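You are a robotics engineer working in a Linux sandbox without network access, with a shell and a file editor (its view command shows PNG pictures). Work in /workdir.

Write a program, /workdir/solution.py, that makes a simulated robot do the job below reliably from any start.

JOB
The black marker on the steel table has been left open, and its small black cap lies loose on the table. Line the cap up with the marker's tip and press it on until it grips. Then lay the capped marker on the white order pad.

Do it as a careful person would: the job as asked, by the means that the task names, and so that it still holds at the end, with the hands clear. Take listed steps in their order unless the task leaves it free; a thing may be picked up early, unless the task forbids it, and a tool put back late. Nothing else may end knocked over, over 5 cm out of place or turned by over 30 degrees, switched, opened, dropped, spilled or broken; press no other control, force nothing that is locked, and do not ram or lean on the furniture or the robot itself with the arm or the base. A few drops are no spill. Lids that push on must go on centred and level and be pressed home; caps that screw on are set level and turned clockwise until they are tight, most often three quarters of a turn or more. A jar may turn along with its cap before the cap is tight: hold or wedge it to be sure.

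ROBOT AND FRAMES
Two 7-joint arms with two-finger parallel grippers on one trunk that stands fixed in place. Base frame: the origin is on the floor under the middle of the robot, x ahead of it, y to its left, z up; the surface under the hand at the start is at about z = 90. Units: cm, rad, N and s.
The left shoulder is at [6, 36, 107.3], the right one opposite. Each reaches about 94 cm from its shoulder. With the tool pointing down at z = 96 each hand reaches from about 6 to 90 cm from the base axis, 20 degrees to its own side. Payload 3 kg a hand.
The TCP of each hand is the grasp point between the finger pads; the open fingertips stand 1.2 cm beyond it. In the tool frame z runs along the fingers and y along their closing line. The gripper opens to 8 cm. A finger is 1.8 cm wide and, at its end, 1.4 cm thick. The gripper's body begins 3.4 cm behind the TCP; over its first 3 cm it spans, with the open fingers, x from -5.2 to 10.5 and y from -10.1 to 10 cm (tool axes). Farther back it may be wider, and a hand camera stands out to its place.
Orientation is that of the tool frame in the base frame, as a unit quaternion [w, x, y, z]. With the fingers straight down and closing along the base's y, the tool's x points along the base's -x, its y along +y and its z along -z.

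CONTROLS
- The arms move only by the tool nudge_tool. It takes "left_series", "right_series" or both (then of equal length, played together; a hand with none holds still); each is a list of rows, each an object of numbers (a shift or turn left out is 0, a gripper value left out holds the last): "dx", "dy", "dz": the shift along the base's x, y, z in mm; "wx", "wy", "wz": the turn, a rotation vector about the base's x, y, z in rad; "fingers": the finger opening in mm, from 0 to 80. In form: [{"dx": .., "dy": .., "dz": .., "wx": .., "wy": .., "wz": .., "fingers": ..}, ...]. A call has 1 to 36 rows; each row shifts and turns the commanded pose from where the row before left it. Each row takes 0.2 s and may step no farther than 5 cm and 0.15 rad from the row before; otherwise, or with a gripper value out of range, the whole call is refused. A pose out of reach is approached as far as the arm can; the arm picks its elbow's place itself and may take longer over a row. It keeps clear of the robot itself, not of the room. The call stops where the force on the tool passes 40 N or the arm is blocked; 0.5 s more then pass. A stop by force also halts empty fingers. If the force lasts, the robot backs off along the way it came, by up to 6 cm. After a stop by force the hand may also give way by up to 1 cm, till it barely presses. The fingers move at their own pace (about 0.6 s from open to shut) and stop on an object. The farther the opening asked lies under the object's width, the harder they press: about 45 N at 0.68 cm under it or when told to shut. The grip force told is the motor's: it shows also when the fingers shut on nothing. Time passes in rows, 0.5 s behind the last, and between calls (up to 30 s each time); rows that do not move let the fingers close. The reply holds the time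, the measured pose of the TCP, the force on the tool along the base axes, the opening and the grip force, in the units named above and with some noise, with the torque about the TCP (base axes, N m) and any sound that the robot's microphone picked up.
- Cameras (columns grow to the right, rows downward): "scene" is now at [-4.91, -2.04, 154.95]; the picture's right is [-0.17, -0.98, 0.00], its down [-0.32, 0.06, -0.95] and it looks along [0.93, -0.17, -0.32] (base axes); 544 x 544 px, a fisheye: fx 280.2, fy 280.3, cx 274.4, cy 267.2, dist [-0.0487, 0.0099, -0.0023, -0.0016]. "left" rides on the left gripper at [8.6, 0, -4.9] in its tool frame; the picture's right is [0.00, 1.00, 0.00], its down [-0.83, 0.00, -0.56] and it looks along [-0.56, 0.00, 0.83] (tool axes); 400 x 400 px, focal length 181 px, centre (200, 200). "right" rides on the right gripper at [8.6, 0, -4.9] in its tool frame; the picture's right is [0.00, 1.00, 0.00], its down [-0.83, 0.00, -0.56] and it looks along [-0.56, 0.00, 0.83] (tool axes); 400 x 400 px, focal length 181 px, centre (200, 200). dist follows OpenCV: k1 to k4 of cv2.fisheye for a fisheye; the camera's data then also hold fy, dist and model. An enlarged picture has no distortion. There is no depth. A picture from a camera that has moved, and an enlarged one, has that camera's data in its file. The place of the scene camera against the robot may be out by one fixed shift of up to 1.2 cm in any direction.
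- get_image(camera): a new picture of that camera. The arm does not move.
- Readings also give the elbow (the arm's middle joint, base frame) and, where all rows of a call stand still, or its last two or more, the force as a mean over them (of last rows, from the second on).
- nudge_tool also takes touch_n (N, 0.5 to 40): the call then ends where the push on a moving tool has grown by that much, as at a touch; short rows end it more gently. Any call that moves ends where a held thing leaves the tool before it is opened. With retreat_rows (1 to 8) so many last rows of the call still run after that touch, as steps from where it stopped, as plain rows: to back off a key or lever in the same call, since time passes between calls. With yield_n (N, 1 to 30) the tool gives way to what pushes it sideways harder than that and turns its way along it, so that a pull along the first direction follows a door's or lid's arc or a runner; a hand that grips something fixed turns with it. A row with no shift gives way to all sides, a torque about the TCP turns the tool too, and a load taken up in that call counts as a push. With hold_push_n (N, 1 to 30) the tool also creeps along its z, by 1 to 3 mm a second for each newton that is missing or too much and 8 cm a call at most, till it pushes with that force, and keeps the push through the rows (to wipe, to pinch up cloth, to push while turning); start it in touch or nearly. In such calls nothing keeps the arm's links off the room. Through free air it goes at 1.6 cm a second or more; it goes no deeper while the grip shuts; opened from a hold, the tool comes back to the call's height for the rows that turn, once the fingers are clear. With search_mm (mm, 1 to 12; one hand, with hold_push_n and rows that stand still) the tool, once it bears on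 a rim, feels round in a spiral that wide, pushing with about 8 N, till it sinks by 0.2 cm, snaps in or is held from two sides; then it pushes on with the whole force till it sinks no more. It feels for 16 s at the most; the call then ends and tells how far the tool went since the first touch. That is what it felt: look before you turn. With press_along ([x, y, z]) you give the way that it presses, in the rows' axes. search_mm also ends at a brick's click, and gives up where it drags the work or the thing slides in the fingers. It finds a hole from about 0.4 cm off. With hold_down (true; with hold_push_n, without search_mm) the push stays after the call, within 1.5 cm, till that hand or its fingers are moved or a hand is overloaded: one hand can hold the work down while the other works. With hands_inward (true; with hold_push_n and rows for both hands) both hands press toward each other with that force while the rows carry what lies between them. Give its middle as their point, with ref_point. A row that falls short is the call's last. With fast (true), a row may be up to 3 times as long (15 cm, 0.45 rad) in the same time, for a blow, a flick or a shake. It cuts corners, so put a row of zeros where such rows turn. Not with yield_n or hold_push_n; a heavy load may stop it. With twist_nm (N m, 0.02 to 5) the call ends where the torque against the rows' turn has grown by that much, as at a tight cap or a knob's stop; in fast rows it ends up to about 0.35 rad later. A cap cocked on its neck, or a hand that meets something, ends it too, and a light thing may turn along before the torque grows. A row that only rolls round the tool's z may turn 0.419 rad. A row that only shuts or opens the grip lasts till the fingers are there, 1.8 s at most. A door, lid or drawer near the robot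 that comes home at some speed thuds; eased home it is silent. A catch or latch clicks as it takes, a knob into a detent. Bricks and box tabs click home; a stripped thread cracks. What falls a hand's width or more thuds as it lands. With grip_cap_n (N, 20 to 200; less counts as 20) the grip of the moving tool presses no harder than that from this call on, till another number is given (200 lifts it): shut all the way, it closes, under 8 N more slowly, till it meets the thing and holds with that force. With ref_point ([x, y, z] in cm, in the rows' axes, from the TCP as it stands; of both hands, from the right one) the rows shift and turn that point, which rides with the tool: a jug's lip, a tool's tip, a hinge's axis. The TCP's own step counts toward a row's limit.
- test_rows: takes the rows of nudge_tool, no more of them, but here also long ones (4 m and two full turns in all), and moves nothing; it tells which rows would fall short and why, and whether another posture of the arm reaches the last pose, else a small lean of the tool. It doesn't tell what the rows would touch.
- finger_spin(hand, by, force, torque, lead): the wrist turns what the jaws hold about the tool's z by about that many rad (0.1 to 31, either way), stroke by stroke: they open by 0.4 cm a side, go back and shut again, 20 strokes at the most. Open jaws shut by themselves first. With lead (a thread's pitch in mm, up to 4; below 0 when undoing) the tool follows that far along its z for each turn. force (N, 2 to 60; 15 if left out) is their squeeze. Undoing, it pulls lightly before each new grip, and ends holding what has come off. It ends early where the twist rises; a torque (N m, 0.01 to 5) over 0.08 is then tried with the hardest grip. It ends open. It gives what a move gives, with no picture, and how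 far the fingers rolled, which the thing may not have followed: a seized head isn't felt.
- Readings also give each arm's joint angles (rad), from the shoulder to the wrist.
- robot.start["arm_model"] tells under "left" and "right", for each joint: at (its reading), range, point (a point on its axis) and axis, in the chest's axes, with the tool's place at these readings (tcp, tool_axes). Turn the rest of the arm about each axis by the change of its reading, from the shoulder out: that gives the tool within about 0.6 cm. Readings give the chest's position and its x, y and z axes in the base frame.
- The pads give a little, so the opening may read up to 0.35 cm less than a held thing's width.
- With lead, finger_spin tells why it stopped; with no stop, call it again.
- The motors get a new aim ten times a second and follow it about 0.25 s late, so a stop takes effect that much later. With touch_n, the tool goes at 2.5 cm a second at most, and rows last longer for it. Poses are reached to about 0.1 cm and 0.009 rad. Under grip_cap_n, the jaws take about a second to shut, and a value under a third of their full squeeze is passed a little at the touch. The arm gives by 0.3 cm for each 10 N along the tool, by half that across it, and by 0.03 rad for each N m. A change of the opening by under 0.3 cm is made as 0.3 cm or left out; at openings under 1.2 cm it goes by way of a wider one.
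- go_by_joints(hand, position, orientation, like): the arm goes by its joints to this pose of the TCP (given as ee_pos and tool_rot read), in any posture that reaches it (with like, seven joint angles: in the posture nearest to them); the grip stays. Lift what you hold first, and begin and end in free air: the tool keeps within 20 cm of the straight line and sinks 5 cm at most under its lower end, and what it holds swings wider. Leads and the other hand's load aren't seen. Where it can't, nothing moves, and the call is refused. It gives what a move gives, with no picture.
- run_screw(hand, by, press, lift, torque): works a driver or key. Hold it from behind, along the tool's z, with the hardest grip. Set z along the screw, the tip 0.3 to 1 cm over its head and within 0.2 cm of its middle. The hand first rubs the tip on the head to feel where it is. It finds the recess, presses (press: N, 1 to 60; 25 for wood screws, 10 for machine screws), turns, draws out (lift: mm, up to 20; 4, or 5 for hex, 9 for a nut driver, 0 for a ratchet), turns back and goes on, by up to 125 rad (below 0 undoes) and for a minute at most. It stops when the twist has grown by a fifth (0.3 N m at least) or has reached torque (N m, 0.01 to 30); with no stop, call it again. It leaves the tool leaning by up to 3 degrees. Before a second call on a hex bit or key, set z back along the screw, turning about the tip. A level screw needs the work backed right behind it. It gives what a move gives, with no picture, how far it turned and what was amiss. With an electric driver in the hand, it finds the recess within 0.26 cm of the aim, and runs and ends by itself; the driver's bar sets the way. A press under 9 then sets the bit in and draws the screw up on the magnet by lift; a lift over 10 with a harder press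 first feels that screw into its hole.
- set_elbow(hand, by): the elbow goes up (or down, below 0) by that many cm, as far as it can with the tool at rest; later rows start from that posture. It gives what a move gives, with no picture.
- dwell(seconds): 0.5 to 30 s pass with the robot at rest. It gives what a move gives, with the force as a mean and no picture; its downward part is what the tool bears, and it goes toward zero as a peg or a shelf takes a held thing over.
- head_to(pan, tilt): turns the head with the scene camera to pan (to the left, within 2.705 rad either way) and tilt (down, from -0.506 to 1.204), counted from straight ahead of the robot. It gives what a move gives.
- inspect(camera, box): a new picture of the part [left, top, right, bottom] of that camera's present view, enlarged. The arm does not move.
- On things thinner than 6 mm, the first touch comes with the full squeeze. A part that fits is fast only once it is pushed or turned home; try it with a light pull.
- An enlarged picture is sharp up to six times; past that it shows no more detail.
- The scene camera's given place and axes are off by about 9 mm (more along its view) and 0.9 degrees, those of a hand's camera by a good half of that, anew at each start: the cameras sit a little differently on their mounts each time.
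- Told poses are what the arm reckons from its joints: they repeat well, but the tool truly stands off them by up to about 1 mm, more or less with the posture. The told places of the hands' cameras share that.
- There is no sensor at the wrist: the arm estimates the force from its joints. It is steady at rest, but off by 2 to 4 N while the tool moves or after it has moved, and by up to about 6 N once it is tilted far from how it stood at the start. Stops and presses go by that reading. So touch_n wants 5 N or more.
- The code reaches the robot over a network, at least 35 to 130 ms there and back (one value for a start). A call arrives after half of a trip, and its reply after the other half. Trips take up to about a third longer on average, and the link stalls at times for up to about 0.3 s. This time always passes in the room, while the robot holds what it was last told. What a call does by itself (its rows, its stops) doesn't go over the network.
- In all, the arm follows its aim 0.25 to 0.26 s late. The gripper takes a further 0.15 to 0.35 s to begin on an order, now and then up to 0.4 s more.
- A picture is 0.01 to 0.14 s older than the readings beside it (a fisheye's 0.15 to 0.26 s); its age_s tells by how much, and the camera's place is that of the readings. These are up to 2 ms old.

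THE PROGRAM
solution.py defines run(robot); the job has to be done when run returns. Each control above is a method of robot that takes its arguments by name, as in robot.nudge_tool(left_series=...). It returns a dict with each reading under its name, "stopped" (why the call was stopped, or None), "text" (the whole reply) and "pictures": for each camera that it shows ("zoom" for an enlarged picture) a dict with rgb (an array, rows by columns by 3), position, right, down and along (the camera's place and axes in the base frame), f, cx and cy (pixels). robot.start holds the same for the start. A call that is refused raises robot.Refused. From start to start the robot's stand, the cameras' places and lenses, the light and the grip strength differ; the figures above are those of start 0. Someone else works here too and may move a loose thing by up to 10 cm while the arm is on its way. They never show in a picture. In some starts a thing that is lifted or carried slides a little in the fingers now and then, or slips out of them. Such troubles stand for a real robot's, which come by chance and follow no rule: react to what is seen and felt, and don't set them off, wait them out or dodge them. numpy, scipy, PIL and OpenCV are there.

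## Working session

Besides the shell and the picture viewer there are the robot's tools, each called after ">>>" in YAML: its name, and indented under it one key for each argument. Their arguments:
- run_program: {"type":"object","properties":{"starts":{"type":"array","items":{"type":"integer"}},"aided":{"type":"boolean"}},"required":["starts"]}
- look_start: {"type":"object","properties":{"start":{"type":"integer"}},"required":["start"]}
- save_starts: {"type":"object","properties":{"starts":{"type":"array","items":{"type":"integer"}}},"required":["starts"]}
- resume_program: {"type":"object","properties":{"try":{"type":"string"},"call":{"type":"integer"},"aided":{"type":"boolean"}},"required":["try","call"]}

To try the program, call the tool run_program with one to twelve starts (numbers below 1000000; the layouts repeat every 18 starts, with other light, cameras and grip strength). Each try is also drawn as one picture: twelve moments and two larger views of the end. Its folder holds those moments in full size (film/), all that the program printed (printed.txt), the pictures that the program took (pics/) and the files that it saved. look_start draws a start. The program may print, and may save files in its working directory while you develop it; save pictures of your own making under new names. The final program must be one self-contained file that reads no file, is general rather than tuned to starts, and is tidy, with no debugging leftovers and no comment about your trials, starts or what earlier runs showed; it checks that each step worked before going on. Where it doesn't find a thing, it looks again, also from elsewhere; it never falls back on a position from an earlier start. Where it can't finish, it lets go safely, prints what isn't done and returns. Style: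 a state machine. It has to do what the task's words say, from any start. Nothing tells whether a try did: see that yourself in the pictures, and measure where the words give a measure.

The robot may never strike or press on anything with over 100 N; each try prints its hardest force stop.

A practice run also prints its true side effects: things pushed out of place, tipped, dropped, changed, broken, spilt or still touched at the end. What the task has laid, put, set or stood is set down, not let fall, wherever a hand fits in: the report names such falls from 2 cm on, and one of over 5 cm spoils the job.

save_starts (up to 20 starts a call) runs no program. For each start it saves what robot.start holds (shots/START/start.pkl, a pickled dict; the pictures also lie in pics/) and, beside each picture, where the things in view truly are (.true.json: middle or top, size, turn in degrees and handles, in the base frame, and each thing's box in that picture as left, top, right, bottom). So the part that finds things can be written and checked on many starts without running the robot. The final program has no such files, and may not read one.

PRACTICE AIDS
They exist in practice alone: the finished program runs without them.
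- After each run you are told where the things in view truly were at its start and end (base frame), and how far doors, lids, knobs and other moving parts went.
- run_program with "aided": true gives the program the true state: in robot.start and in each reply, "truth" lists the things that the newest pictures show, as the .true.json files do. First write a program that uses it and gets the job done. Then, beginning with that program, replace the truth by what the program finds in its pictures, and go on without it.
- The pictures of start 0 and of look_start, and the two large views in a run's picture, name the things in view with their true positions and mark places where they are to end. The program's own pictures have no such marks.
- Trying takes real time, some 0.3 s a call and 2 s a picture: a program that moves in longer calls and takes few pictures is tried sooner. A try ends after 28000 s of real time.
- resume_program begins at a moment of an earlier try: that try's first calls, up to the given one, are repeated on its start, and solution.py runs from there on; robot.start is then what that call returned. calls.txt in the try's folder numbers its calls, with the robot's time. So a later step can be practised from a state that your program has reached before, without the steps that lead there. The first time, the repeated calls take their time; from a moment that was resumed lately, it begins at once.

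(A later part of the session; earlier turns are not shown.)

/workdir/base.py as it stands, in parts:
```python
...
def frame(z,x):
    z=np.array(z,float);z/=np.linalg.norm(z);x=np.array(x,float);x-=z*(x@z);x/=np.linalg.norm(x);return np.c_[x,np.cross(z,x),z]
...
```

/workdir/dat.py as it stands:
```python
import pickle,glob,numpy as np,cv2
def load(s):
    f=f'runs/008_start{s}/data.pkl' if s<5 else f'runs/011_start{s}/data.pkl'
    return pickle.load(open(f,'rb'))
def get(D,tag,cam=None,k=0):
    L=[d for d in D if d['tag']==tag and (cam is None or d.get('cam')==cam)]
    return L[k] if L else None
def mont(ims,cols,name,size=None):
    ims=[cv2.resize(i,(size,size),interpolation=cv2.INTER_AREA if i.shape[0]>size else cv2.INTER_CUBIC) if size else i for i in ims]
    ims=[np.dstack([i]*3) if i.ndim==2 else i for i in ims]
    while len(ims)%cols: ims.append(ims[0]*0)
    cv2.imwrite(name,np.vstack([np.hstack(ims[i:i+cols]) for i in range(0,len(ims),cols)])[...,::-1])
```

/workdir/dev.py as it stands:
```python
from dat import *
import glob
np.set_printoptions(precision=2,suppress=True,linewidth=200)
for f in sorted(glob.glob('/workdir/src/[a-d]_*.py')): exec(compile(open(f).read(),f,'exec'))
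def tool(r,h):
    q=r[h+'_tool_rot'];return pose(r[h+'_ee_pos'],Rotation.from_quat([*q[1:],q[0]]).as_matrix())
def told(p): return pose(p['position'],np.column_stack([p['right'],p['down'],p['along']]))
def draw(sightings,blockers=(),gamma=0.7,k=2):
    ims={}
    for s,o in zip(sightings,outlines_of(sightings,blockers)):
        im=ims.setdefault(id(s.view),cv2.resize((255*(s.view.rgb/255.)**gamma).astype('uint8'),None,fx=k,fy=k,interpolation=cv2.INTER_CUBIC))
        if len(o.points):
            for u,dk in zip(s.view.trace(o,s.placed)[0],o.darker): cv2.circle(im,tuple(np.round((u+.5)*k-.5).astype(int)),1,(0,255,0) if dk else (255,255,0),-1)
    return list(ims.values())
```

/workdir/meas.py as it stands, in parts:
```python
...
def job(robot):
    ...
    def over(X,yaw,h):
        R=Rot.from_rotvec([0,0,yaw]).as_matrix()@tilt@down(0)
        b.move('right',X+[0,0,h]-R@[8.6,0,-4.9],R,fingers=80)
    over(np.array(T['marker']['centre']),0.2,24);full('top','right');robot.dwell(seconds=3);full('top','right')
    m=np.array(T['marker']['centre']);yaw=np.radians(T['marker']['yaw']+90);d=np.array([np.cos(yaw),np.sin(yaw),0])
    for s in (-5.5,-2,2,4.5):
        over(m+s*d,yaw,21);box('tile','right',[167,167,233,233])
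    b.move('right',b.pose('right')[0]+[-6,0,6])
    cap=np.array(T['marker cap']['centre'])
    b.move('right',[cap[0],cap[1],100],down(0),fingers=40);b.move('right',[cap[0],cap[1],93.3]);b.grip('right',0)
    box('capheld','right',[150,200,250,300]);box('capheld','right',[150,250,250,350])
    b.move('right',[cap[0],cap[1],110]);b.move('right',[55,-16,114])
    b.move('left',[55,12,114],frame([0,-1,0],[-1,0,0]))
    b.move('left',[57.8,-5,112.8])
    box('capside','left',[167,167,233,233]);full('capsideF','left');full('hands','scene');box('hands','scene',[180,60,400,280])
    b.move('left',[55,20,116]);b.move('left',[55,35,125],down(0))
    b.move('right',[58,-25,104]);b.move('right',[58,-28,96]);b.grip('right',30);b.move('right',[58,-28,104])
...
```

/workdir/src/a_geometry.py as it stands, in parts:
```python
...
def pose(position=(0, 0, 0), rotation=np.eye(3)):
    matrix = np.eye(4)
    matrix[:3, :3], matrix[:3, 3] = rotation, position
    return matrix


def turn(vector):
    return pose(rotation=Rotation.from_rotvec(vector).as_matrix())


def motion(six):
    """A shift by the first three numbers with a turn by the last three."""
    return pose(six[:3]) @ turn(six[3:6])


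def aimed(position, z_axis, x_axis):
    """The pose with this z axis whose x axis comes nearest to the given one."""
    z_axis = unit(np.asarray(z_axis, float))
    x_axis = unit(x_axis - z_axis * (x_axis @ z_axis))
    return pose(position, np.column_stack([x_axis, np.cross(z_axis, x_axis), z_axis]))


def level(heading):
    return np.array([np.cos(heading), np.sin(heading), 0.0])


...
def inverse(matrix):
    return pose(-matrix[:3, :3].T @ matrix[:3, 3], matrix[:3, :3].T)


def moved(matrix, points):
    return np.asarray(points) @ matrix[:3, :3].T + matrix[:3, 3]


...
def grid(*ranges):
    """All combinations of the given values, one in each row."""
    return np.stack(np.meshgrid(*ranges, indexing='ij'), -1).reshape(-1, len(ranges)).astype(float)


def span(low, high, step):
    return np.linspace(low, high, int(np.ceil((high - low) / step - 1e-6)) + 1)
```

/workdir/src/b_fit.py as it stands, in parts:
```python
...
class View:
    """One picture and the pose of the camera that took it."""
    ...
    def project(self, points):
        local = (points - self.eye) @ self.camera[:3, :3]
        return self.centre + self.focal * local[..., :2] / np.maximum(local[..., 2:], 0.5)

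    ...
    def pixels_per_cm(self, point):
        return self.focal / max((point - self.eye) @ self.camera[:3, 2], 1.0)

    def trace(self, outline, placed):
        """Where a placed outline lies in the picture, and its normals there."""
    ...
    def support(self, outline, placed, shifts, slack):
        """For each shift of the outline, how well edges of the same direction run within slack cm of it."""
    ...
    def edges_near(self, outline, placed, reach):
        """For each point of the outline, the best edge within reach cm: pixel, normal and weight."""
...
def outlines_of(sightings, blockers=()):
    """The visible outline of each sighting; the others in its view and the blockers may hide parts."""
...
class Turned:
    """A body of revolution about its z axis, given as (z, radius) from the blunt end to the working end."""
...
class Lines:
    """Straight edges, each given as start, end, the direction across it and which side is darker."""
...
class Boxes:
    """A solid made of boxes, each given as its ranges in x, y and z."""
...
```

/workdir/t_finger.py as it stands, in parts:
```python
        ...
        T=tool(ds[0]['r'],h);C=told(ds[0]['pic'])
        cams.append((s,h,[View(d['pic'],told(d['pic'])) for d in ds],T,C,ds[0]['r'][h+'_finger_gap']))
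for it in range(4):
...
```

View /tmp/a.png

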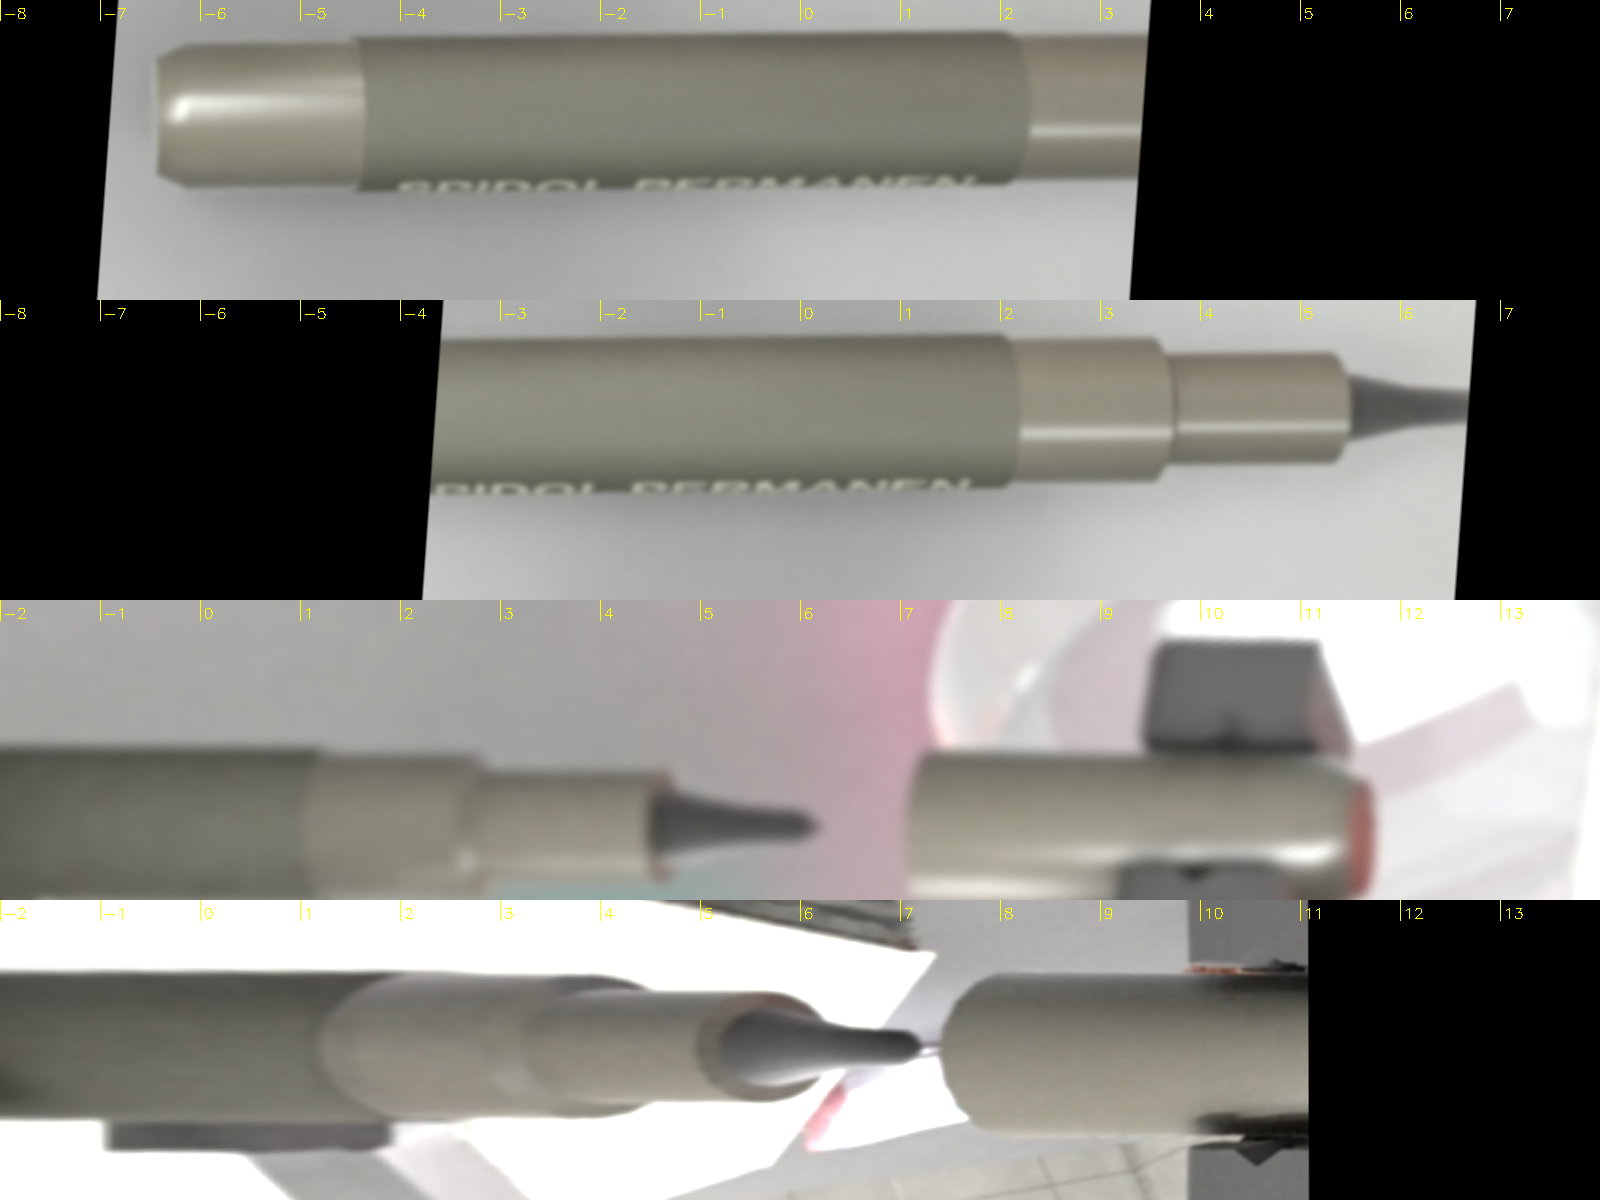

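```bash
cd /workdir; cat > t_finger2.py <<'E'
from dev import *
from scipy.optimize import least_squares
def pads(gap,m):
    L=[];x=m[5];x2=m[6]
    for s in (1,-1):
        g=gap/2
        L+=[((x,s*(g+m[0]),-.6),(x,s*(g+m[7]),.5),s*Y,1),
            ((x,s*(g+.12),m[2]),(x,s*(g+.65),m[2]),Z,1),
            ((.7,s*(g+m[3]),m[1]),(-.7,s*(g+m[8]),m[4]),s*Y,1),
            ((x2,s*(g+.12),m[4]),(x2,s*(g+.55),m[4]),-Z,1),
            ((x,s*(g+.1),m[1]),(x,s*(g+.62),m[1]),Z,0)]
    return Lines(L,0.081)
m=np.array([.84,-.8,.7,.75,-.8,.88,-.88,.84,.75])
CAP=Turned([(-4.3,.62),(-3.9,.88),(0,.88)],[(-4.3,.62),(0,.88),(0,.63)])
cams=[]
for s in range(1,17):
    D=load(s);h='left'
    ds=[get(D,t,h) for t in ('fingerL','fingerR','capin','capnear')]
    T=[tool(d['r'],h) for d in ds];M=inverse(T[0])@told(ds[0]['pic'])
    cap=pose(np.r_[ds[2]['truth']['marker cap']['centre'][:2],90.])@turn(X*np.pi)
    cams.append((s,[View(d['pic'],t@M) for d,t in zip(ds,T)],T,M,[d['r'][h+'_finger_gap'] for d in ds],cap))
cs=np.array([1,1,1.,0,0]);N={}
def sight(c,n,m,cs):
    s,V,T,M,G,cap=c;E=[t@M@motion(n)@inverse(t@M) for t in T]
    return [Sighting(V[k],pads(round(G[k],1),m),E[k]@T[k]) for k in range(4)]+[Sighting(V[k],CAP,E[k]@pose([cs[3],cs[4],0])@cap) for k in (2,3)]
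for it in range(5):
    obs=[];SH=[];ims=[]
    for c in cams:
        s,V,T,M,G,cap=c
        if it<2:
            shifts=grid(*[span(-.9,.9,.075)]*3)
            sc=sum(v.support(pads(8,m).edges,T[0],shifts,.06) for v in V[:2])
            N[s]=np.r_[(T[0]@M)[:3,:3].T@shifts[sc.argmax()],0,0,0]
        n,share=fit(lambda n:sight(c,n+N[s],m,cs),[.35]*3+[.005]*3,(.15,.08,.05));N[s]=n+N[s];SH.append(share)
        S=sight(c,N[s],m,cs);O=outlines_of(S)
        ims+=draw(S,k=1)[2:]
        obs.append([(o,)+sg.view.edges_near(o,sg.placed,.1) for sg,o in zip(S,O)])
    A=np.array(list(N.values()));print('mean',A.mean(0)*[1,1,1,57,57,57],'sd',A.std(0)*[1,1,1,57,57,57],'share',np.mean(SH,0))
    def res(x):
        R=[(x[12:14])/.01,(x[9:12]-1)/[.1,.1,.005],[(x[5]+x[6])/.01,(x[5]-.88)/.02]]
        for k,(c,ob) in enumerate(zip(cams,obs)):
            n=x[14+6*k:20+6*k]
            for j,(sg,(o,t,nr,w)) in enumerate(zip(sight(c,n,x[:9],x[9:14]),ob)):
                if j<4:
                    base=pads(round(c[4][j],1),m).edges.points;idx=[np.abs(base-p).sum(1).argmin() for p in o.points] if (k,j) not in IDX else IDX[k,j];IDX[k,j]=idx;pts=sg.shape.edges.points[idx]
                else:
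                    rs=np.where(np.hypot(*o.points[:,:2].T)>.75,x[9],x[10]);pts=o.points*np.c_[rs,rs,rs*0+x[11]]
                r=((sg.view.project(moved(sg.placed,pts))-t)*nr).sum(1)[w>0.2];R.append(.4*np.sign(r)*np.sqrt(2*np.log1p(r*r/1.)))
            R.append(n/([.3]*3+[.005]*3))
        return np.concatenate(R)
    IDX={}
    x=least_squares(res,np.r_[m,cs,A.ravel()],max_nfev=6,x_scale='jac').x;m=x[:9];cs=x[9:14];print(x[:14].round(3).tolist())
    for k,c in enumerate(cams): N[c[0]]=x[14+6*k:20+6*k]
    CAP=Turned([(-4.3,CAP.radius[0]*cs[1]),(-3.9,CAP.radius[1]*cs[0]),(0,CAP.radius[1]*cs[0])],[(-4.3,CAP.radius[0]*cs[1]),(0,CAP.radius[1]*cs[0])]);cs[:2]=1;print(CAP.radius)
print(np.array(list(N.values()))*[1,1,1,57,57,57])
mont(ims[:12],4,'/tmp/a.png')
E
time python t_finger2.py
```

```text
mean [ 0.04 -0.27 -0.01 -0.55 -0.07 -0.  ] sd [0.33 0.36 0.47 0.4  0.59 0.35] share [0.62 0.65 0.55 0.53 0.08 0.37]
[0.93, -0.747, 0.768, 0.812, -0.792, 0.816, -0.814, 0.922, 0.793, 0.933, 1.006, 1.014, 0.008, -0.004]
[0.62 0.82 0.82]
mean [ 0.03 -0.18  0.02 -0.24 -0.03 -0.05] sd [0.4  0.35 0.48 0.33 0.29 0.26] share [0.69 0.79 0.82 0.88 0.45 0.71]
[0.937, -0.692, 0.824, 0.834, -0.761, 0.797, -0.795, 0.932, 0.79, 0.995, 0.999, 1.01, 0.011, -0.006]
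[0.62 0.82 0.82]
mean [ 0.04 -0.12 -0.01 -0.07 -0.05 -0.04] sd [0.42 0.35 0.5  0.42 0.3  0.27] share [0.71 0.78 0.81 0.88 0.53 0.75]
[0.941, -0.664, 0.85, 0.836, -0.738, 0.795, -0.794, 0.937, 0.781, 0.998, 0.99, 1.011, 0.006, -0.006]
[0.62 0.82 0.82]
mean [ 0.04 -0.11 -0.03 -0.06 -0.03 -0.04] sd [0.41 0.35 0.5  0.52 0.29 0.27] share [0.72 0.76 0.83 0.89 0.55 0.77]
[0.942, -0.654, 0.859, 0.837, -0.727, 0.798, -0.797, 0.939, 0.781, 0.999, 0.989, 1.012, 0.005, -0.006]
[0.61 0.81 0.81]
mean [ 0.04 -0.09 -0.04 -0.02 -0.02 -0.05] sd [0.41 0.35 0.5  0.55 0.28 0.27] share [0.72 0.76 0.83 0.89 0.56 0.78]
[0.942, -0.65, 0.862, 0.836, -0.722, 0.798, -0.797, 0.939, 0.782, 1.0, 0.996, 1.011, 0.005, -0.006]
[0.61 0.81 0.81]
[[-0.07 -0.2   0.24  0.46  0.19  0.  ]
 [-0.15 -0.1  -1.2   0.62  0.14 -0.09]
 [ 0.65 -0.11 -0.62  0.6  -0.08  0.1 ]
 [ 0.29 -0.5   0.62 -0.19  0.35  0.43]
 [ 0.24 -0.27  0.2  -0.    0.09 -0.06]
 [-0.02 -0.09 -0.47 -0.52 -0.34  0.28]
 [-0.02 -0.05  0.   -0.7  -0.28  0.09]
 [ 0.2  -0.74  0.38 -0.14 -0.38 -0.11]
 [-0.65  0.33  0.31  0.03 -0.26  0.12]
 [ 0.51 -0.01  0.05  0.02  0.2  -0.28]
 [-0.86  0.64  0.24 -0.27 -0.32 -0.36]
 [ 0.24 -0.45 -0.41 -0.16  0.25 -0.02]
 [-0.5  -0.11  0.15  0.51 -0.09 -0.54]
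 [-0.16  0.58 -0.17 -0.14 -0.16 -0.38]
 [ 0.44  0.09 -0.75  0.65  0.16  0.03]
 [ 0.44 -0.3   0.63  0.02  0.2  -0.02]]
real	2m56.830s
user	3m1.255s
sys	0m1.504s
```

View /tmp/a.png

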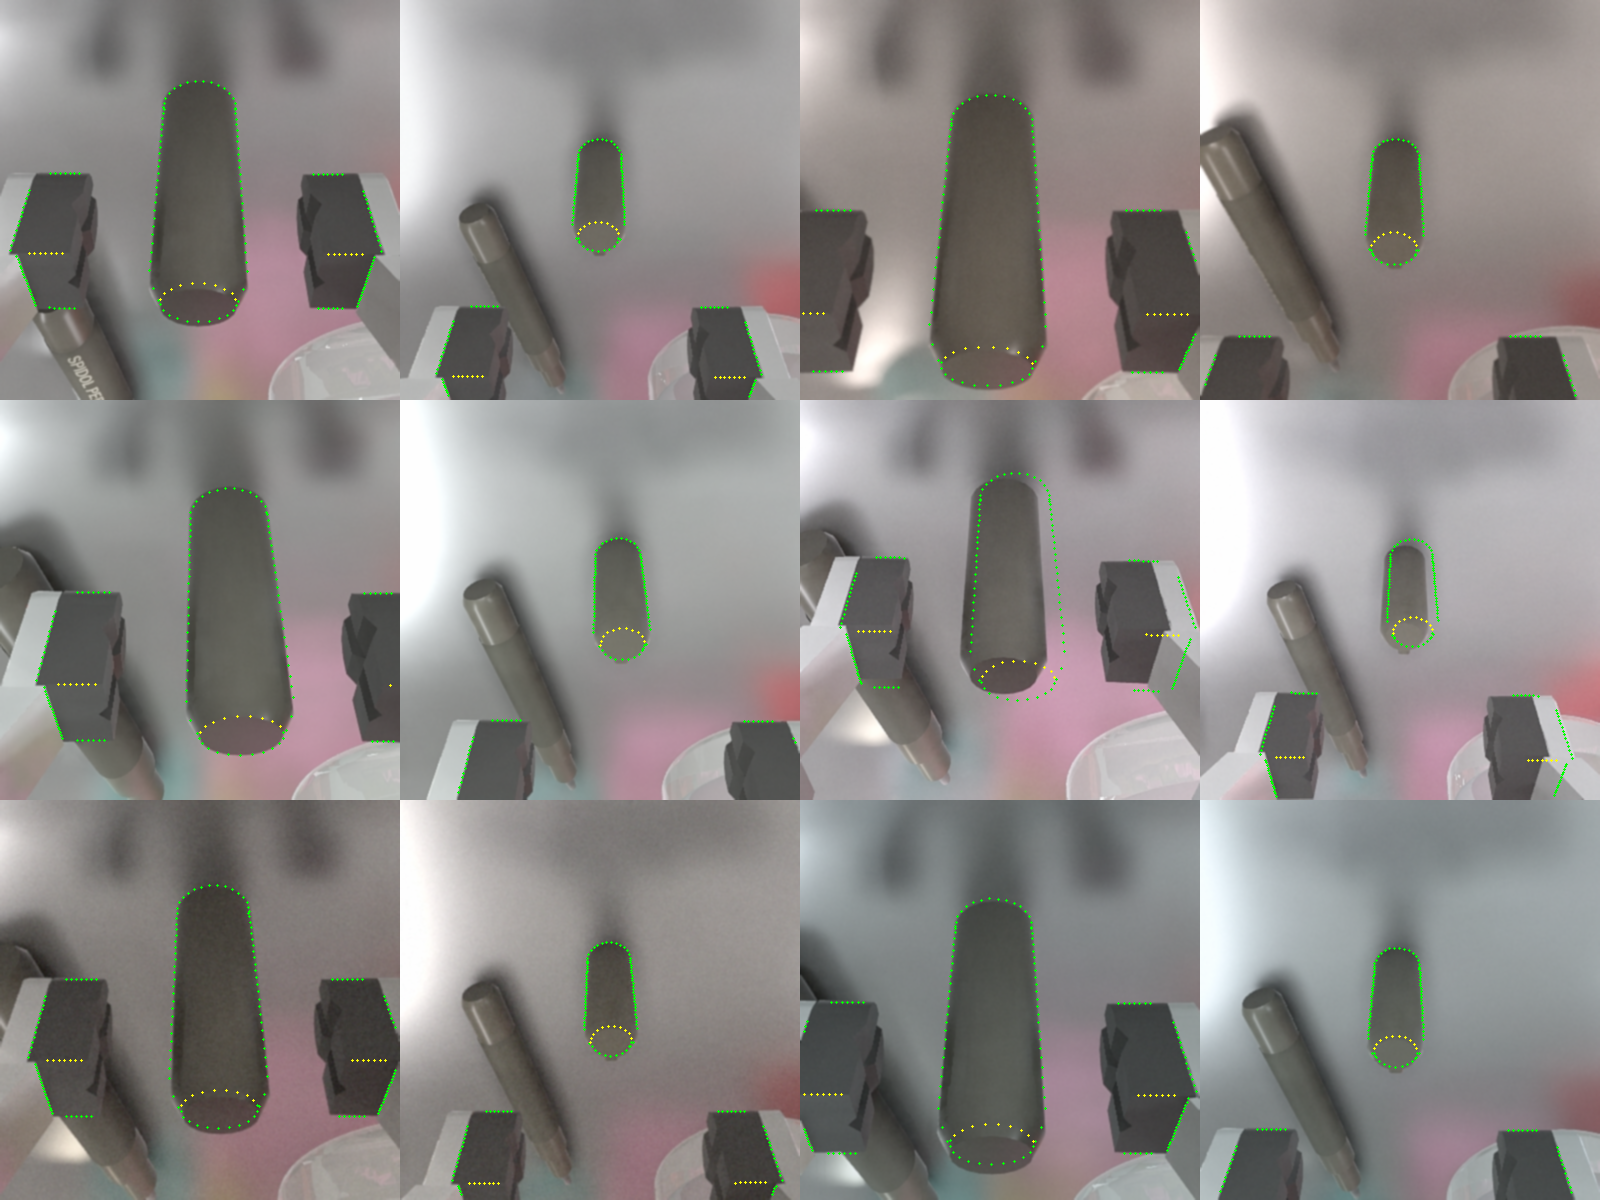

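```bash
cd /workdir; cat > t_finger2.py <<'E'
from dev import *
import sys
FS=float(sys.argv[1])
def pads(gap,m):
    L=[];x=m[5];x2=m[6]
    for s in (1,-1):
        g=gap/2
        L+=[((x,s*(g+m[0]),-.6),(x,s*(g+m[7]),.5),s*Y,1),
            ((x,s*(g+.2),m[2]),(x,s*(g+.75),m[2]),Z,1),
            ((.7,s*(g+m[3]),m[1]),(-.7,s*(g+m[8]),m[4]),s*Y,1),
            ((x2,s*(g+.2),m[4]),(x2,s*(g+.65),m[4]),-Z,1),
            ((x,s*(g+.2),m[1]),(x,s*(g+.7),m[1]),Z,0)]
    return Lines(L,0.081)
def capm(c): return Turned([(-c[2],c[1]),(-c[2]+.4,c[0]),(0,c[0])],[(-c[2],c[1]),(0,c[0])])
g=np.array([.92,-.7,.85,.83,-.72,.82,-.82,.92,.79, .82,.56,4.35,0,0])
cams=[]
for s in range(1,17):
    D=load(s);h='left'
    ds=[get(D,t,h) for t in ('fingerL','fingerR','capin','capnear','survey')]
    if s<5: ds=ds[:4]
    T=[tool(d['r'],h) for d in ds];M=inverse(T[0])@told(ds[0]['pic'])
    cap=pose(np.r_[ds[2]['truth']['marker cap']['centre'][:2],90.])@turn(X*np.pi)
    cams.append((s,[View(d['pic'],t@M) for d,t in zip(ds,T)],T,M,[8,8,4,4],cap))
N={}
def sight(c,n,g):
    s,V,T,M,G,cap=c;Zm=np.diag([1+n[6],1+n[6],1,1]);E=[t@M@Zm@motion(n)@inverse(t@M) for t in T]
    P={8:pads(8,g),4:pads(4,g)};C=capm(g[9:])
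    return [Sighting(V[k],P[G[k]],E[k]@T[k]) for k in range(4)]+[Sighting(V[k],C,E[k]@pose([g[12],g[13],0])@cap) for k in range(2,4)]
sp=np.array([.4]*3+[.006]*3+[FS])
for it in range(7):
    H=np.zeros((14,14));b=np.zeros(14);SH=[];ims=[];cost=0
    for c in cams:
        s,V,T,M,G,cap=c
        if it==0:
            shifts=grid(*[span(-1.3,1.3,.08)]*3)
            sc=sum(v.support(pads(8,g).edges,T[0],shifts,.06) for v in V[:2])+sum(x.view.support(o,x.placed,shifts,.06) for x in sight(c,np.zeros(7),g)[2:] for o in outlines_of([x]))
            N[s]=np.r_[(T[0]@M)[:3,:3].T@shifts[sc.argmax()],0,0,0,0]
        for inner in range(3):
            S=sight(c,N[s],g);O=outlines_of(S);ob=[sg.view.edges_near(o,sg.placed,.12 if it<2 else .06) for sg,o in zip(S,O)]
            idx=[[np.abs(sg.shape.edges.points-p).sum(1).argmin() for p in o.points] for sg,o in zip(S[:4],O)]
            def res(n,gg):
                R=[]
                for j,(sg,o,(t,nr,w)) in enumerate(zip(sight(c,n,gg),O,ob)):
                    if j<4: pts=sg.shape.edges.points[idx[j]]
                    else:
                        top=o.points[:,2]<-g[11]+.2;rs=np.where(top,gg[10]/g[10],gg[9]/g[9]);pts=o.points*np.c_[rs,rs,rs*0+gg[11]/g[11]]
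                    R.append(((sg.view.project(moved(sg.placed,pts))-t)*nr).sum(1))
                return np.concatenate(R)
            w=np.concatenate([o[2] for o in ob]);r=res(N[s],g)
            Jn=np.column_stack([(res(N[s]+e,g)-r)/1e-4 for e in np.eye(7)*1e-4])
            d=np.zeros(7)
            for _ in range(8):
                W=.15*w/(1+(r+Jn@d)**2/(4 if it<2 else 1));A=Jn.T*W@Jn+np.diag(sp**-2);d=-np.linalg.solve(A,Jn.T*W@r+N[s]/sp**2)
            if inner==2:
                Jg=np.column_stack([(res(N[s],g+e)-r)/1e-4 for e in np.eye(14)*1e-4]);Bm=Jg.T*W@Jn
                H+=Jg.T*W@Jg-Bm@np.linalg.solve(A,Bm.T);b+=Jg.T*W@(r+Jn@d);cost+=(w*np.log1p((r+Jn@d)**2)).sum()
            N[s]=N[s]+d
        ims+=draw(S,k=1)[1:3];SH.append(np.mean(np.abs(r)<1))
    P=np.zeros(14);P[12:]=1/.02**2;P[5]=1/.1**2;g0=g.copy();g0[12:]=0;g0[5]=.88
    g=g-np.linalg.solve(H+np.diag(P)+np.eye(14),b+P*(g-g0))
    A=np.array(list(N.values()))*[1,1,1,57,57,57,100];print('mean',A.mean(0),'sd',A.std(0),'cost',cost.round(),g.round(3).tolist())
print(np.c_[A,SH])
mont(ims[:12],4,'/tmp/a.png')
E
python t_finger2.py 0.0001 | tail -18 > /tmp/o1 & python t_finger2.py 0.03 | tail -18 >/tmp/o2; wait; head -2 /tmp/o1; cat /tmp/o2
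```

```text
mean [ 0.05 -0.1  -0.04 -0.01 -0.05 -0.03  0.  ] sd [0.44 0.34 0.64 0.28 0.19 0.2  0.  ] cost 1987.0 [0.945, -0.599, 0.919, 0.829, -0.684, 0.718, -0.848, 0.944, 0.775, 0.808, 0.595, 4.347, 0.017, -0.01]
mean [ 0.05 -0.1  -0.04 -0.01 -0.05 -0.03  0.  ] sd [0.44 0.34 0.64 0.28 0.19 0.2  0.  ] cost 1996.0 [0.945, -0.597, 0.921, 0.83, -0.681, 0.717, -0.851, 0.944, 0.774, 0.808, 0.595, 4.346, 0.017, -0.01]
mean [ 0.05 -0.11 -0.02 -0.04 -0.05 -0.03  0.57] sd [0.44 0.34 0.55 0.26 0.19 0.2  1.27] cost 2025.0 [0.946, -0.586, 0.939, 0.828, -0.662, 0.7, -0.874, 0.944, 0.777, 0.806, 0.593, 4.34, 0.018, -0.01]
mean [ 0.05 -0.1  -0.02 -0.03 -0.05 -0.03  0.59] sd [0.44 0.34 0.55 0.26 0.19 0.2  1.28] cost 2034.0 [0.946, -0.583, 0.941, 0.829, -0.658, 0.698, -0.877, 0.944, 0.778, 0.806, 0.593, 4.338, 0.018, -0.01]
[[-0.07 -0.26  0.19  0.28  0.17  0.04  0.42  0.84]
 [-0.13 -0.2  -1.03  0.27  0.09 -0.02  3.34  0.59]
 [ 0.64 -0.18 -0.58  0.36 -0.05  0.08  1.55  0.74]
 [ 0.09 -0.35  1.08 -0.34  0.19  0.42 -1.14  0.74]
 [ 0.24 -0.32  0.15 -0.09  0.08 -0.04  0.57  0.76]
 [-0.04 -0.13 -0.44 -0.51 -0.27  0.24  1.77  0.74]
 [-0.04 -0.01 -0.04 -0.14 -0.16 -0.    1.39  0.63]
 [ 0.19 -0.77  0.28 -0.15 -0.32 -0.13  0.07  0.76]
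 [-0.67  0.28  0.28 -0.08 -0.17  0.09  0.75  0.8 ]
 [ 0.52 -0.06 -0.03 -0.06  0.16 -0.24  0.25  0.76]
 [-0.84  0.61  0.01 -0.26 -0.37 -0.29 -1.55  0.69]
 [ 0.25 -0.5  -0.41 -0.25  0.22  0.02  1.31  0.84]
 [-0.48 -0.19  0.12  0.27 -0.1  -0.35  0.55  0.7 ]
 [-0.16  0.53 -0.28 -0.2  -0.14 -0.34 -0.12  0.72]
 [ 0.44  0.01 -0.69  0.38  0.15  0.05  1.83  0.73]
 [ 0.81 -0.13  1.04 -0.02 -0.2  -0.04 -1.65  0.86]]
```

```bash
cd /workdir; cat > src/c_find.py <<'E'
def bar(z_from, z_to, radius):
    return [(z_from, radius), (z_to, radius)]


# The marker's origin is the shoulder on which the cap seats; the cap's origin is the middle of its mouth.
BARREL = [(-9.95, 0.56)] + bar(-9.66, -8.0, 0.7) + bar(-8.0, -1.55, 0.755) + bar(-1.55, 0, 0.7)
NECK_LENGTH, TIP_LENGTH = 1.77, 3.35
MARKER = Turned(BARREL + bar(0, NECK_LENGTH, 0.545) + [(NECK_LENGTH, 0.315), (2.55, 0.175), (3.15, 0.16),
                                                       (TIP_LENGTH, 0.04)],
                rings=[BARREL[0], (-8.0, 0.755), (-1.55, 0.755), (0, 0.7), (NECK_LENGTH, 0.545)])
CAP = Turned([(-4.35, 0.59)] + bar(-3.95, 0, 0.81), rings=[(-4.35, 0.59), (0, 0.81), (0, 0.6)])
CAPPED = Turned(BARREL + bar(0, 3.95, 0.81) + [(4.35, 0.59)],
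                rings=[BARREL[0], (-8.0, 0.755), (-1.55, 0.755), (0, 0.81), (4.35, 0.59)])


def finger_edges(opening):
    """The borders of the two dark finger pads in the tool frame."""
    lines = []
    for side in (1, -1):
        def at(x, y, z):
            return x, side * (opening / 2 + y), z
        lines += [(at(0.717, 0.945, -0.6), at(0.717, 0.945, 0.5), side * Y, 1),
                  (at(0.717, 0.2, 0.92), at(0.717, 0.75, 0.92), Z, 1),
                  (at(0.7, 0.83, -0.597), at(-0.7, 0.775, -0.681), side * Y, 1),
                  (at(-0.85, 0.2, -0.681), at(-0.85, 0.65, -0.681), -Z, 1),
                  (at(0.717, 0.2, -0.597), at(0.717, 0.7, -0.597), Z, 0)]
    return Lines(lines, 0.08)


# ---------------------------------------------------------------------------------------------
# Finding things
# ---------------------------------------------------------------------------------------------
Found = namedtuple('Found', 'shape placed share')


def best_shift(sightings, shifts, slack, blockers=()):
    """The shift under which the sightings' outlines have the most support, and that support."""
    support = sum(sighting.view.support(outline, sighting.placed, shifts, slack)
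                  for sighting, outline in zip(sightings, outlines_of(sightings, blockers)))
    return support.max(), shifts[support.argmax()]


def leading(guesses, count):
    """The guesses with the highest scores; the score stands first in each."""
    return sorted(guesses, key=lambda guess: -guess[0])[:count]


def camera_error(views, openings, tool):
    """How the fingers must be moved to lie where the pictures show them, and how well they then fit."""
    camera = views[0].camera
    sightings = [Sighting(view, finger_edges(opening), tool) for view, opening in zip(views, openings)]
    across = span(-1.4, 1.4, 0.07)
    sight = aimed((0, 0, 0), tool[:3, 3] - camera[:3, 3], camera[:3, 0])
    guesses = [best_shift(sightings, moved(sight, grid(across, across, [depth])), 0.06)
               for depth in span(-1.7, 1.7, 0.12)]
    results = []
    for _, shift in leading(guesses, 3):
        def error(numbers):
            return camera @ motion(numbers) @ inverse(camera) @ pose(shift)
        numbers, shares = fit(lambda n: [s._replace(placed=error(n) @ tool) for s in sightings],
                              [0.4] * 3 + [0.004] * 3, (0.15, 0.08, 0.05, 0.04))
        results.append((shares.mean(), error(numbers)))
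    return leading(results, 1)[0]


def lying(shape, middle, heading):
    return aimed(middle, level(heading), Z) @ pose(-shape.middle * Z)


def standing(shape, middle):
    return aimed(middle, -Z, X) @ pose(-shape.middle * Z)


def settle(views, shape, placed, blockers=(), height_spread=0.5):
    """Fits a resting part to the pictures, starting from a pose that is nearly right."""
    middle = moved(placed, shape.middle * Z)
    slack = [0.012 * max(np.linalg.norm(view.eye - middle) - 12, 2) for view in views]
    pixel = np.mean([1 / view.pixels_per_cm(middle) for view in views])

    def at(numbers):
        tilt = motion([0, 0, 0, numbers[3], numbers[4], 0])
        return pose(numbers[:3]) @ placed @ pose(shape.middle * Z) @ tilt @ pose(-shape.middle * Z)

    def sightings_at(numbers):
        return [Sighting(view, shape, pose(view.camera[:3, :2] @ offset) @ at(numbers))
                for view, offset in zip(views, numbers[5:].reshape(-1, 2))]

    tilts = [0.01, 0.01] if abs(placed[2, 2]) > 0.9 else [0.2, 0.1 / shape.length]
    numbers, shares = fit(sightings_at, [1, 1, height_spread] + tilts + list(np.repeat(slack, 2)),
                          (0.3 + 2 * pixel, 0.2 + pixel, 0.1 + pixel, 0.06, 0.04), blockers)
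    return Found(shape, at(numbers), shares.mean())


def find_near(views, shape, poses, radius, blockers=(), keep=3, height_spread=0.5):
    """The best fit of a part within radius of any of the given poses."""
    slack = max(0.1, radius / 12)
    shifts = grid(span(-radius, radius, slack), span(-radius, radius, slack), [0])
    guesses = [(*best_shift([Sighting(view, shape, placed) for view in views], shifts, slack, blockers), placed)
               for placed in poses]
    results = [settle(views, shape, pose(shift) @ placed, blockers, height_spread)
               for _, shift, placed in leading(guesses, keep)]
    return max(results, key=lambda found: found.share)


E
cat > t_cal.py <<'E'
from dev import *
import time
CAL={}
for s in range(1,17):
    D=load(s)
    for h in ('left','right'):
        ds=[get(D,t,h) for t in ('fingerL','fingerR')];T=tool(ds[0]['r'],h);t0=time.time()
        share,E=camera_error([View(d['pic'],told(d['pic'])) for d in ds],[8,8],T)
        M=inverse(T)@inverse(E)@told(ds[0]['pic']);CAL[s,h]=M
        out=f'{s} {h[0]} {share:.2f} {M[:3,3]-[8.6,0,-4.9]}'
        for tag in (('capnear','capin') if h=='left' else ('markfar','marknear','markin')):
            d=get(D,tag,k=-1)
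            if d is None: continue
            v=View(d['pic'],tool(d['r'],h)@M)
            if h=='left':
                c=np.r_[d['truth']['marker cap']['centre'][:2],92.17];f=find_near([v],CAP,[standing(CAP,c+[.7,-.5,0])],1.5)
            else:
                t=d['truth']['marker'];c=np.r_[t['centre'][:2],90.75];y=np.radians(t['yaw']%180-90);f=find_near([v],MARKER,[lying(MARKER,c+[.7,-.5,0],y+a) for a in (-.1,.04,.2)],1.5)
            out+=f' | {f.share:.2f} {moved(f.placed,f.shape.middle*Z)-c}'
        print(out,round(time.time()-t0,1))
pickle.dump(CAL,open('cal.pkl','wb'))
E
python t_cal.py
```

```text
1 l 0.88 [-0.11  0.07 -0.24] | 0.95 [-0.04  0.03 -0.04] | 0.97 [ 0.   -0.01 -0.02] 0.5
1 r 0.75 [ 0.06 -0.1   0.35] | 0.93 [-0.05 -0.11  0.54] | 0.58 [ 0.1  -0.04  0.26] | 0.93 [ 0.14 -0.05  0.15] 0.6
2 l 0.73 [-0.87  0.19  0.95] | 0.92 [ 0.    0.05 -0.04] | 0.96 [-0.    0.02  0.01] 0.4
2 r 0.86 [-0.19 -0.31 -0.03] | 0.95 [-0.12 -0.12  0.54] | 0.92 [ 0.09 -0.06  0.28] | 0.74 [0.68 0.08 0.05] 0.6
3 l 0.84 [-0.52 -0.56  0.44] | 0.94 [-0.04  0.   -0.06] | 0.93 [-0.01  0.   -0.08] 0.5
3 r 0.77 [-0.88  0.18  0.73] | 0.95 [-0.03  0.04  0.28] | 0.90 [0.2  0.03 0.04] | 0.92 [ 0.12 -0.02  0.06] 0.6
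4 l 0.83 [ 0.45 -0.05 -1.06] | 0.95 [ 0.17 -0.02 -0.08] | 0.98 [ 0.07 -0.01 -0.03] 0.4
4 r 0.84 [0.15 0.13 0.  ] | 0.95 [-0.12  0.08  0.29] | 0.93 [0.16 0.1  0.11] | 0.94 [0.18 0.06 0.08] 0.6
5 l 0.81 [-0.11 -0.26 -0.13] | 0.93 [ 0.04  0.02 -0.01] | 0.96 [0.04 0.02 0.  ] 0.5
5 r 0.76 [-0.55  0.    0.82] | 0.94 [0.05 0.04 0.28] | 0.91 [0.2  0.07 0.04] | 0.90 [0.13 0.03 0.08] 0.7
6 l 0.89 [-0.44  0.17  0.51] | 0.96 [ 0.08 -0.03  0.01] | 0.96 [0.06 0.02 0.02] 0.5
6 r 0.87 [ 0.   -0.48 -0.13] | 0.95 [-0.02  0.04  0.35] | 0.56 [ 2.04  0.48 -0.09] | 0.92 [0.21 0.04 0.04] 0.7
7 l 0.86 [-0.13  0.08  0.13] | 0.94 [ 0.2  -0.1   0.15] | 0.94 [ 0.15 -0.07  0.08] 0.5
7 r 0.86 [-0.37  0.08 -0.42] | 0.95 [-0.19  0.04  0.48] | 0.52 [1.85 0.41 0.03] | 0.89 [ 0.1  -0.06  0.11] 0.7
8 l 0.86 [-0.44 -0.16 -0.53] | 0.95 [ 0.12 -0.03 -0.03] | 0.94 [ 0.08 -0.02  0.01] 0.5
8 r 0.84 [-0.31  0.15 -0.18] | 0.82 [ 0.02 -0.08  0.39] | 0.80 [ 0.14 -0.07  0.28] | 0.83 [ 0.12 -0.08  0.18] 0.7
9 l 0.92 [0.42 0.68 0.08] | 0.94 [ 0.04 -0.04  0.03] | 0.98 [ 0.05 -0.04  0.  ] 0.5
9 r 0.82 [-0.38 -0.1   0.48] | 0.82 [-0.03 -0.06  0.44] | 0.86 [-0.02 -0.1   0.22] | 0.84 [ 0.05 -0.04  0.1 ] 0.7
10 l 0.76 [-0.11 -0.61  0.16] | 0.90 [ 0.06  0.01 -0.06] | 0.96 [ 0.05 -0.01 -0.01] 0.5
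10 r 0.67 [-0.49 -0.    0.82] | 0.96 [-0.07  0.12  0.29] | 0.94 [0.13 0.12 0.17] | 0.91 [0.13 0.09 0.15] 0.7
11 l 0.84 [0.57 0.93 0.32] | 0.94 [0.08 0.   0.04] | 0.95 [0.07 0.01 0.03] 0.5
11 r 0.83 [ 0.57 -0.22 -1.07] | 0.92 [-0.12  0.09  0.33] | 0.89 [ 0.13 -0.01  0.13] | 0.87 [ 0.21 -0.06  0.02] 0.6
12 l 0.87 [-0.6  -0.22  0.26] | 0.96 [ 0.07  0.02 -0.06] | 0.96 [ 0.04  0.01 -0.03] 0.4
12 r 0.84 [-0.55  0.17 -0.13] | 0.97 [-0.1  -0.02  0.19] | 0.56 [ 1.76  0.41 -0.06] | 0.94 [0.1  0.04 0.07] 0.6
13 l 0.87 [-0.19  0.48 -0.17] | 0.94 [ 0.03  0.03 -0.07] | 0.97 [ 0.03 -0.   -0.04] 0.4
13 r 0.66 [-0.63  0.38 -0.48] | 0.57 [-0.12 -0.21  0.14] | 0.50 [-0.01 -0.18  0.2 ] | 0.43 [-0.84 -0.21  0.65] 0.7
14 l 0.81 [0.24 0.14 0.68] | 0.94 [ 0.1  -0.08 -0.02] | 0.90 [ 0.12 -0.07 -0.01] 0.5
14 r 0.76 [ 0.04 -0.71 -0.29] | 0.85 [-0.04  0.13  0.56] | 0.93 [-0.02  0.05  0.35] | 0.78 [-0.84 -0.17  0.14] 0.6
15 l 0.76 [-0.5  -0.45  0.83] | 0.92 [-0.   -0.02 -0.07] | 0.95 [ 0.   -0.03 -0.02] 0.5
15 r 0.83 [-0.11 -0.12  0.22] | 0.96 [0.01 0.16 0.46] | 0.94 [0.17 0.08 0.19] | 0.95 [0.12 0.06 0.1 ] 0.6
16 l 0.95 [ 0.51 -0.72 -0.95] | 0.94 [ 0.08 -0.03 -0.1 ] | 0.98 [ 0.03 -0.01 -0.02] 0.5
16 r 0.79 [-0.02 -0.39 -0.3 ] | 0.97 [-0.01  0.19  0.24] | 0.92 [0.15 0.11 0.09] | 0.94 [0.15 0.04 0.05] 0.7
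```

```bash
cd /workdir; cat > t_mprof.py <<'E'
from dev import *
CAL=pickle.load(open('cal.pkl','rb'))
import collections
R=collections.defaultdict(list);ims=[]
for s in (3,4,5,6,7,10,11,12,15,16):
    D=load(s)
    for tag,h in (('markfar','right'),('marknear','right'),('capnear','left')):
        d=get(D,tag,k=-1);T=tool(d['r'],h);v=View(d['pic'],T@CAL[s,h]);t=d['truth']['marker'];c=np.r_[t['centre'][:2],90.75];y=np.radians(t['yaw']%180-90)
        P=lying(MARKER,c,y);bl=[(Boxes([[(-.9,.9),(-3.5,3.5),(-3,1)]]),T)]
        at=lambda n:[Sighting(v,MARKER,P@motion([0,n[0],0,n[1],0,0]))]
        n,sh=fit(at,[.2,.02],(.3,.15,.1),bl);S=at(n);o=outlines_of(S,bl)[0];px,nr=v.trace(o,S[0].placed);tg,_,w=v.edges_near(o,S[0].placed,.2)
        r=((tg-px)*nr).sum(1);pts=moved(S[0].placed,o.points)
        for p,q,rr,ww,nn in zip(o.points,pts,r,w,nr):
            if ww<.3: continue
            ring=[z for z in (-9.95,-8,-1.55,0,1.77) if abs(p[2]-z)<1e-3]
            if ring:
                dz=(v.project(q+0.01*S[0].placed[:3,2])-v.project(q))@nn/0.01
                if abs(dz)>0.3*v.pixels_per_cm(q): R[tag,'ring',ring[0]].append(rr/dz)
            else: R[tag,'side',int(np.searchsorted([-9.66,-8,-1.55,0,1.77,2.55,3.15],p[2]))].append(rr/v.pixels_per_cm(q))
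        if s in(5,7): ims+=draw(S,bl,k=1)
for k in sorted(R): print(k,len(R[k]),np.percentile(R[k],[25,50,75]).round(3).tolist())
mont(ims,3,'/tmp/a.png',530)
E
python t_mprof.py
```

```text
('capnear', 'ring', -9.95) 155 [0.036, 0.134, 0.187]
('capnear', 'ring', -8) 103 [0.009, 0.129, 0.215]
('capnear', 'ring', -1.55) 76 [0.081, 0.17, 0.264]
('capnear', 'ring', 0) 58 [-0.0, 0.133, 0.274]
('capnear', 'ring', 1.77) 56 [0.081, 0.202, 0.29]
('capnear', 'side', 0) 18 [-0.101, -0.055, 0.039]
('capnear', 'side', 1) 198 [-0.006, 0.003, 0.011]
('capnear', 'side', 2) 523 [-0.16, 0.001, 0.005]
('capnear', 'side', 3) 128 [-0.016, 0.025, 0.057]
('capnear', 'side', 4) 148 [-0.024, -0.001, 0.069]
('capnear', 'side', 5) 18 [-0.09, 0.024, 0.072]
('capnear', 'side', 6) 54 [-0.061, -0.028, 0.009]
('capnear', 'side', 7) 8 [-0.075, -0.049, -0.028]
('markfar', 'ring', -9.95) 178 [0.067, 0.111, 0.171]
('markfar', 'ring', -8) 104 [-0.056, 0.137, 0.193]
('markfar', 'ring', -1.55) 97 [0.17, 0.227, 0.272]
('markfar', 'ring', 0) 97 [0.108, 0.196, 0.267]
('markfar', 'ring', 1.77) 51 [0.202, 0.263, 0.316]
('markfar', 'side', 0) 20 [-0.028, 0.011, 0.09]
('markfar', 'side', 1) 200 [-0.01, 0.026, 0.058]
('markfar', 'side', 2) 800 [-0.023, -0.012, -0.004]
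('markfar', 'side', 3) 160 [-0.0, 0.021, 0.04]
('markfar', 'side', 4) 180 [-0.012, 0.015, 0.044]
('markfar', 'side', 5) 35 [0.046, 0.114, 0.17]
('markfar', 'side', 6) 59 [-0.003, 0.009, 0.024]
('markfar', 'side', 7) 20 [-0.051, -0.007, 0.056]
('marknear', 'ring', -9.95) 157 [-0.064, -0.002, 0.155]
('marknear', 'ring', -8) 81 [-0.043, 0.052, 0.186]
('marknear', 'ring', -1.55) 100 [0.248, 0.292, 0.334]
('marknear', 'ring', 0) 52 [0.207, 0.253, 0.32]
('marknear', 'ring', 1.77) 65 [0.247, 0.286, 0.363]
('marknear', 'side', 0) 20 [-0.073, -0.053, 0.116]
('marknear', 'side', 1) 200 [0.009, 0.026, 0.041]
('marknear', 'side', 2) 800 [-0.019, -0.005, 0.001]
('marknear', 'side', 3) 160 [-0.001, 0.023, 0.05]
('marknear', 'side', 4) 165 [-0.017, 0.009, 0.044]
('marknear', 'side', 5) 19 [-0.207, -0.04, 0.01]
('marknear', 'side', 6) 60 [-0.006, 0.004, 0.021]
('marknear', 'side', 7) 20 [-0.053, 0.034, 0.106]
```

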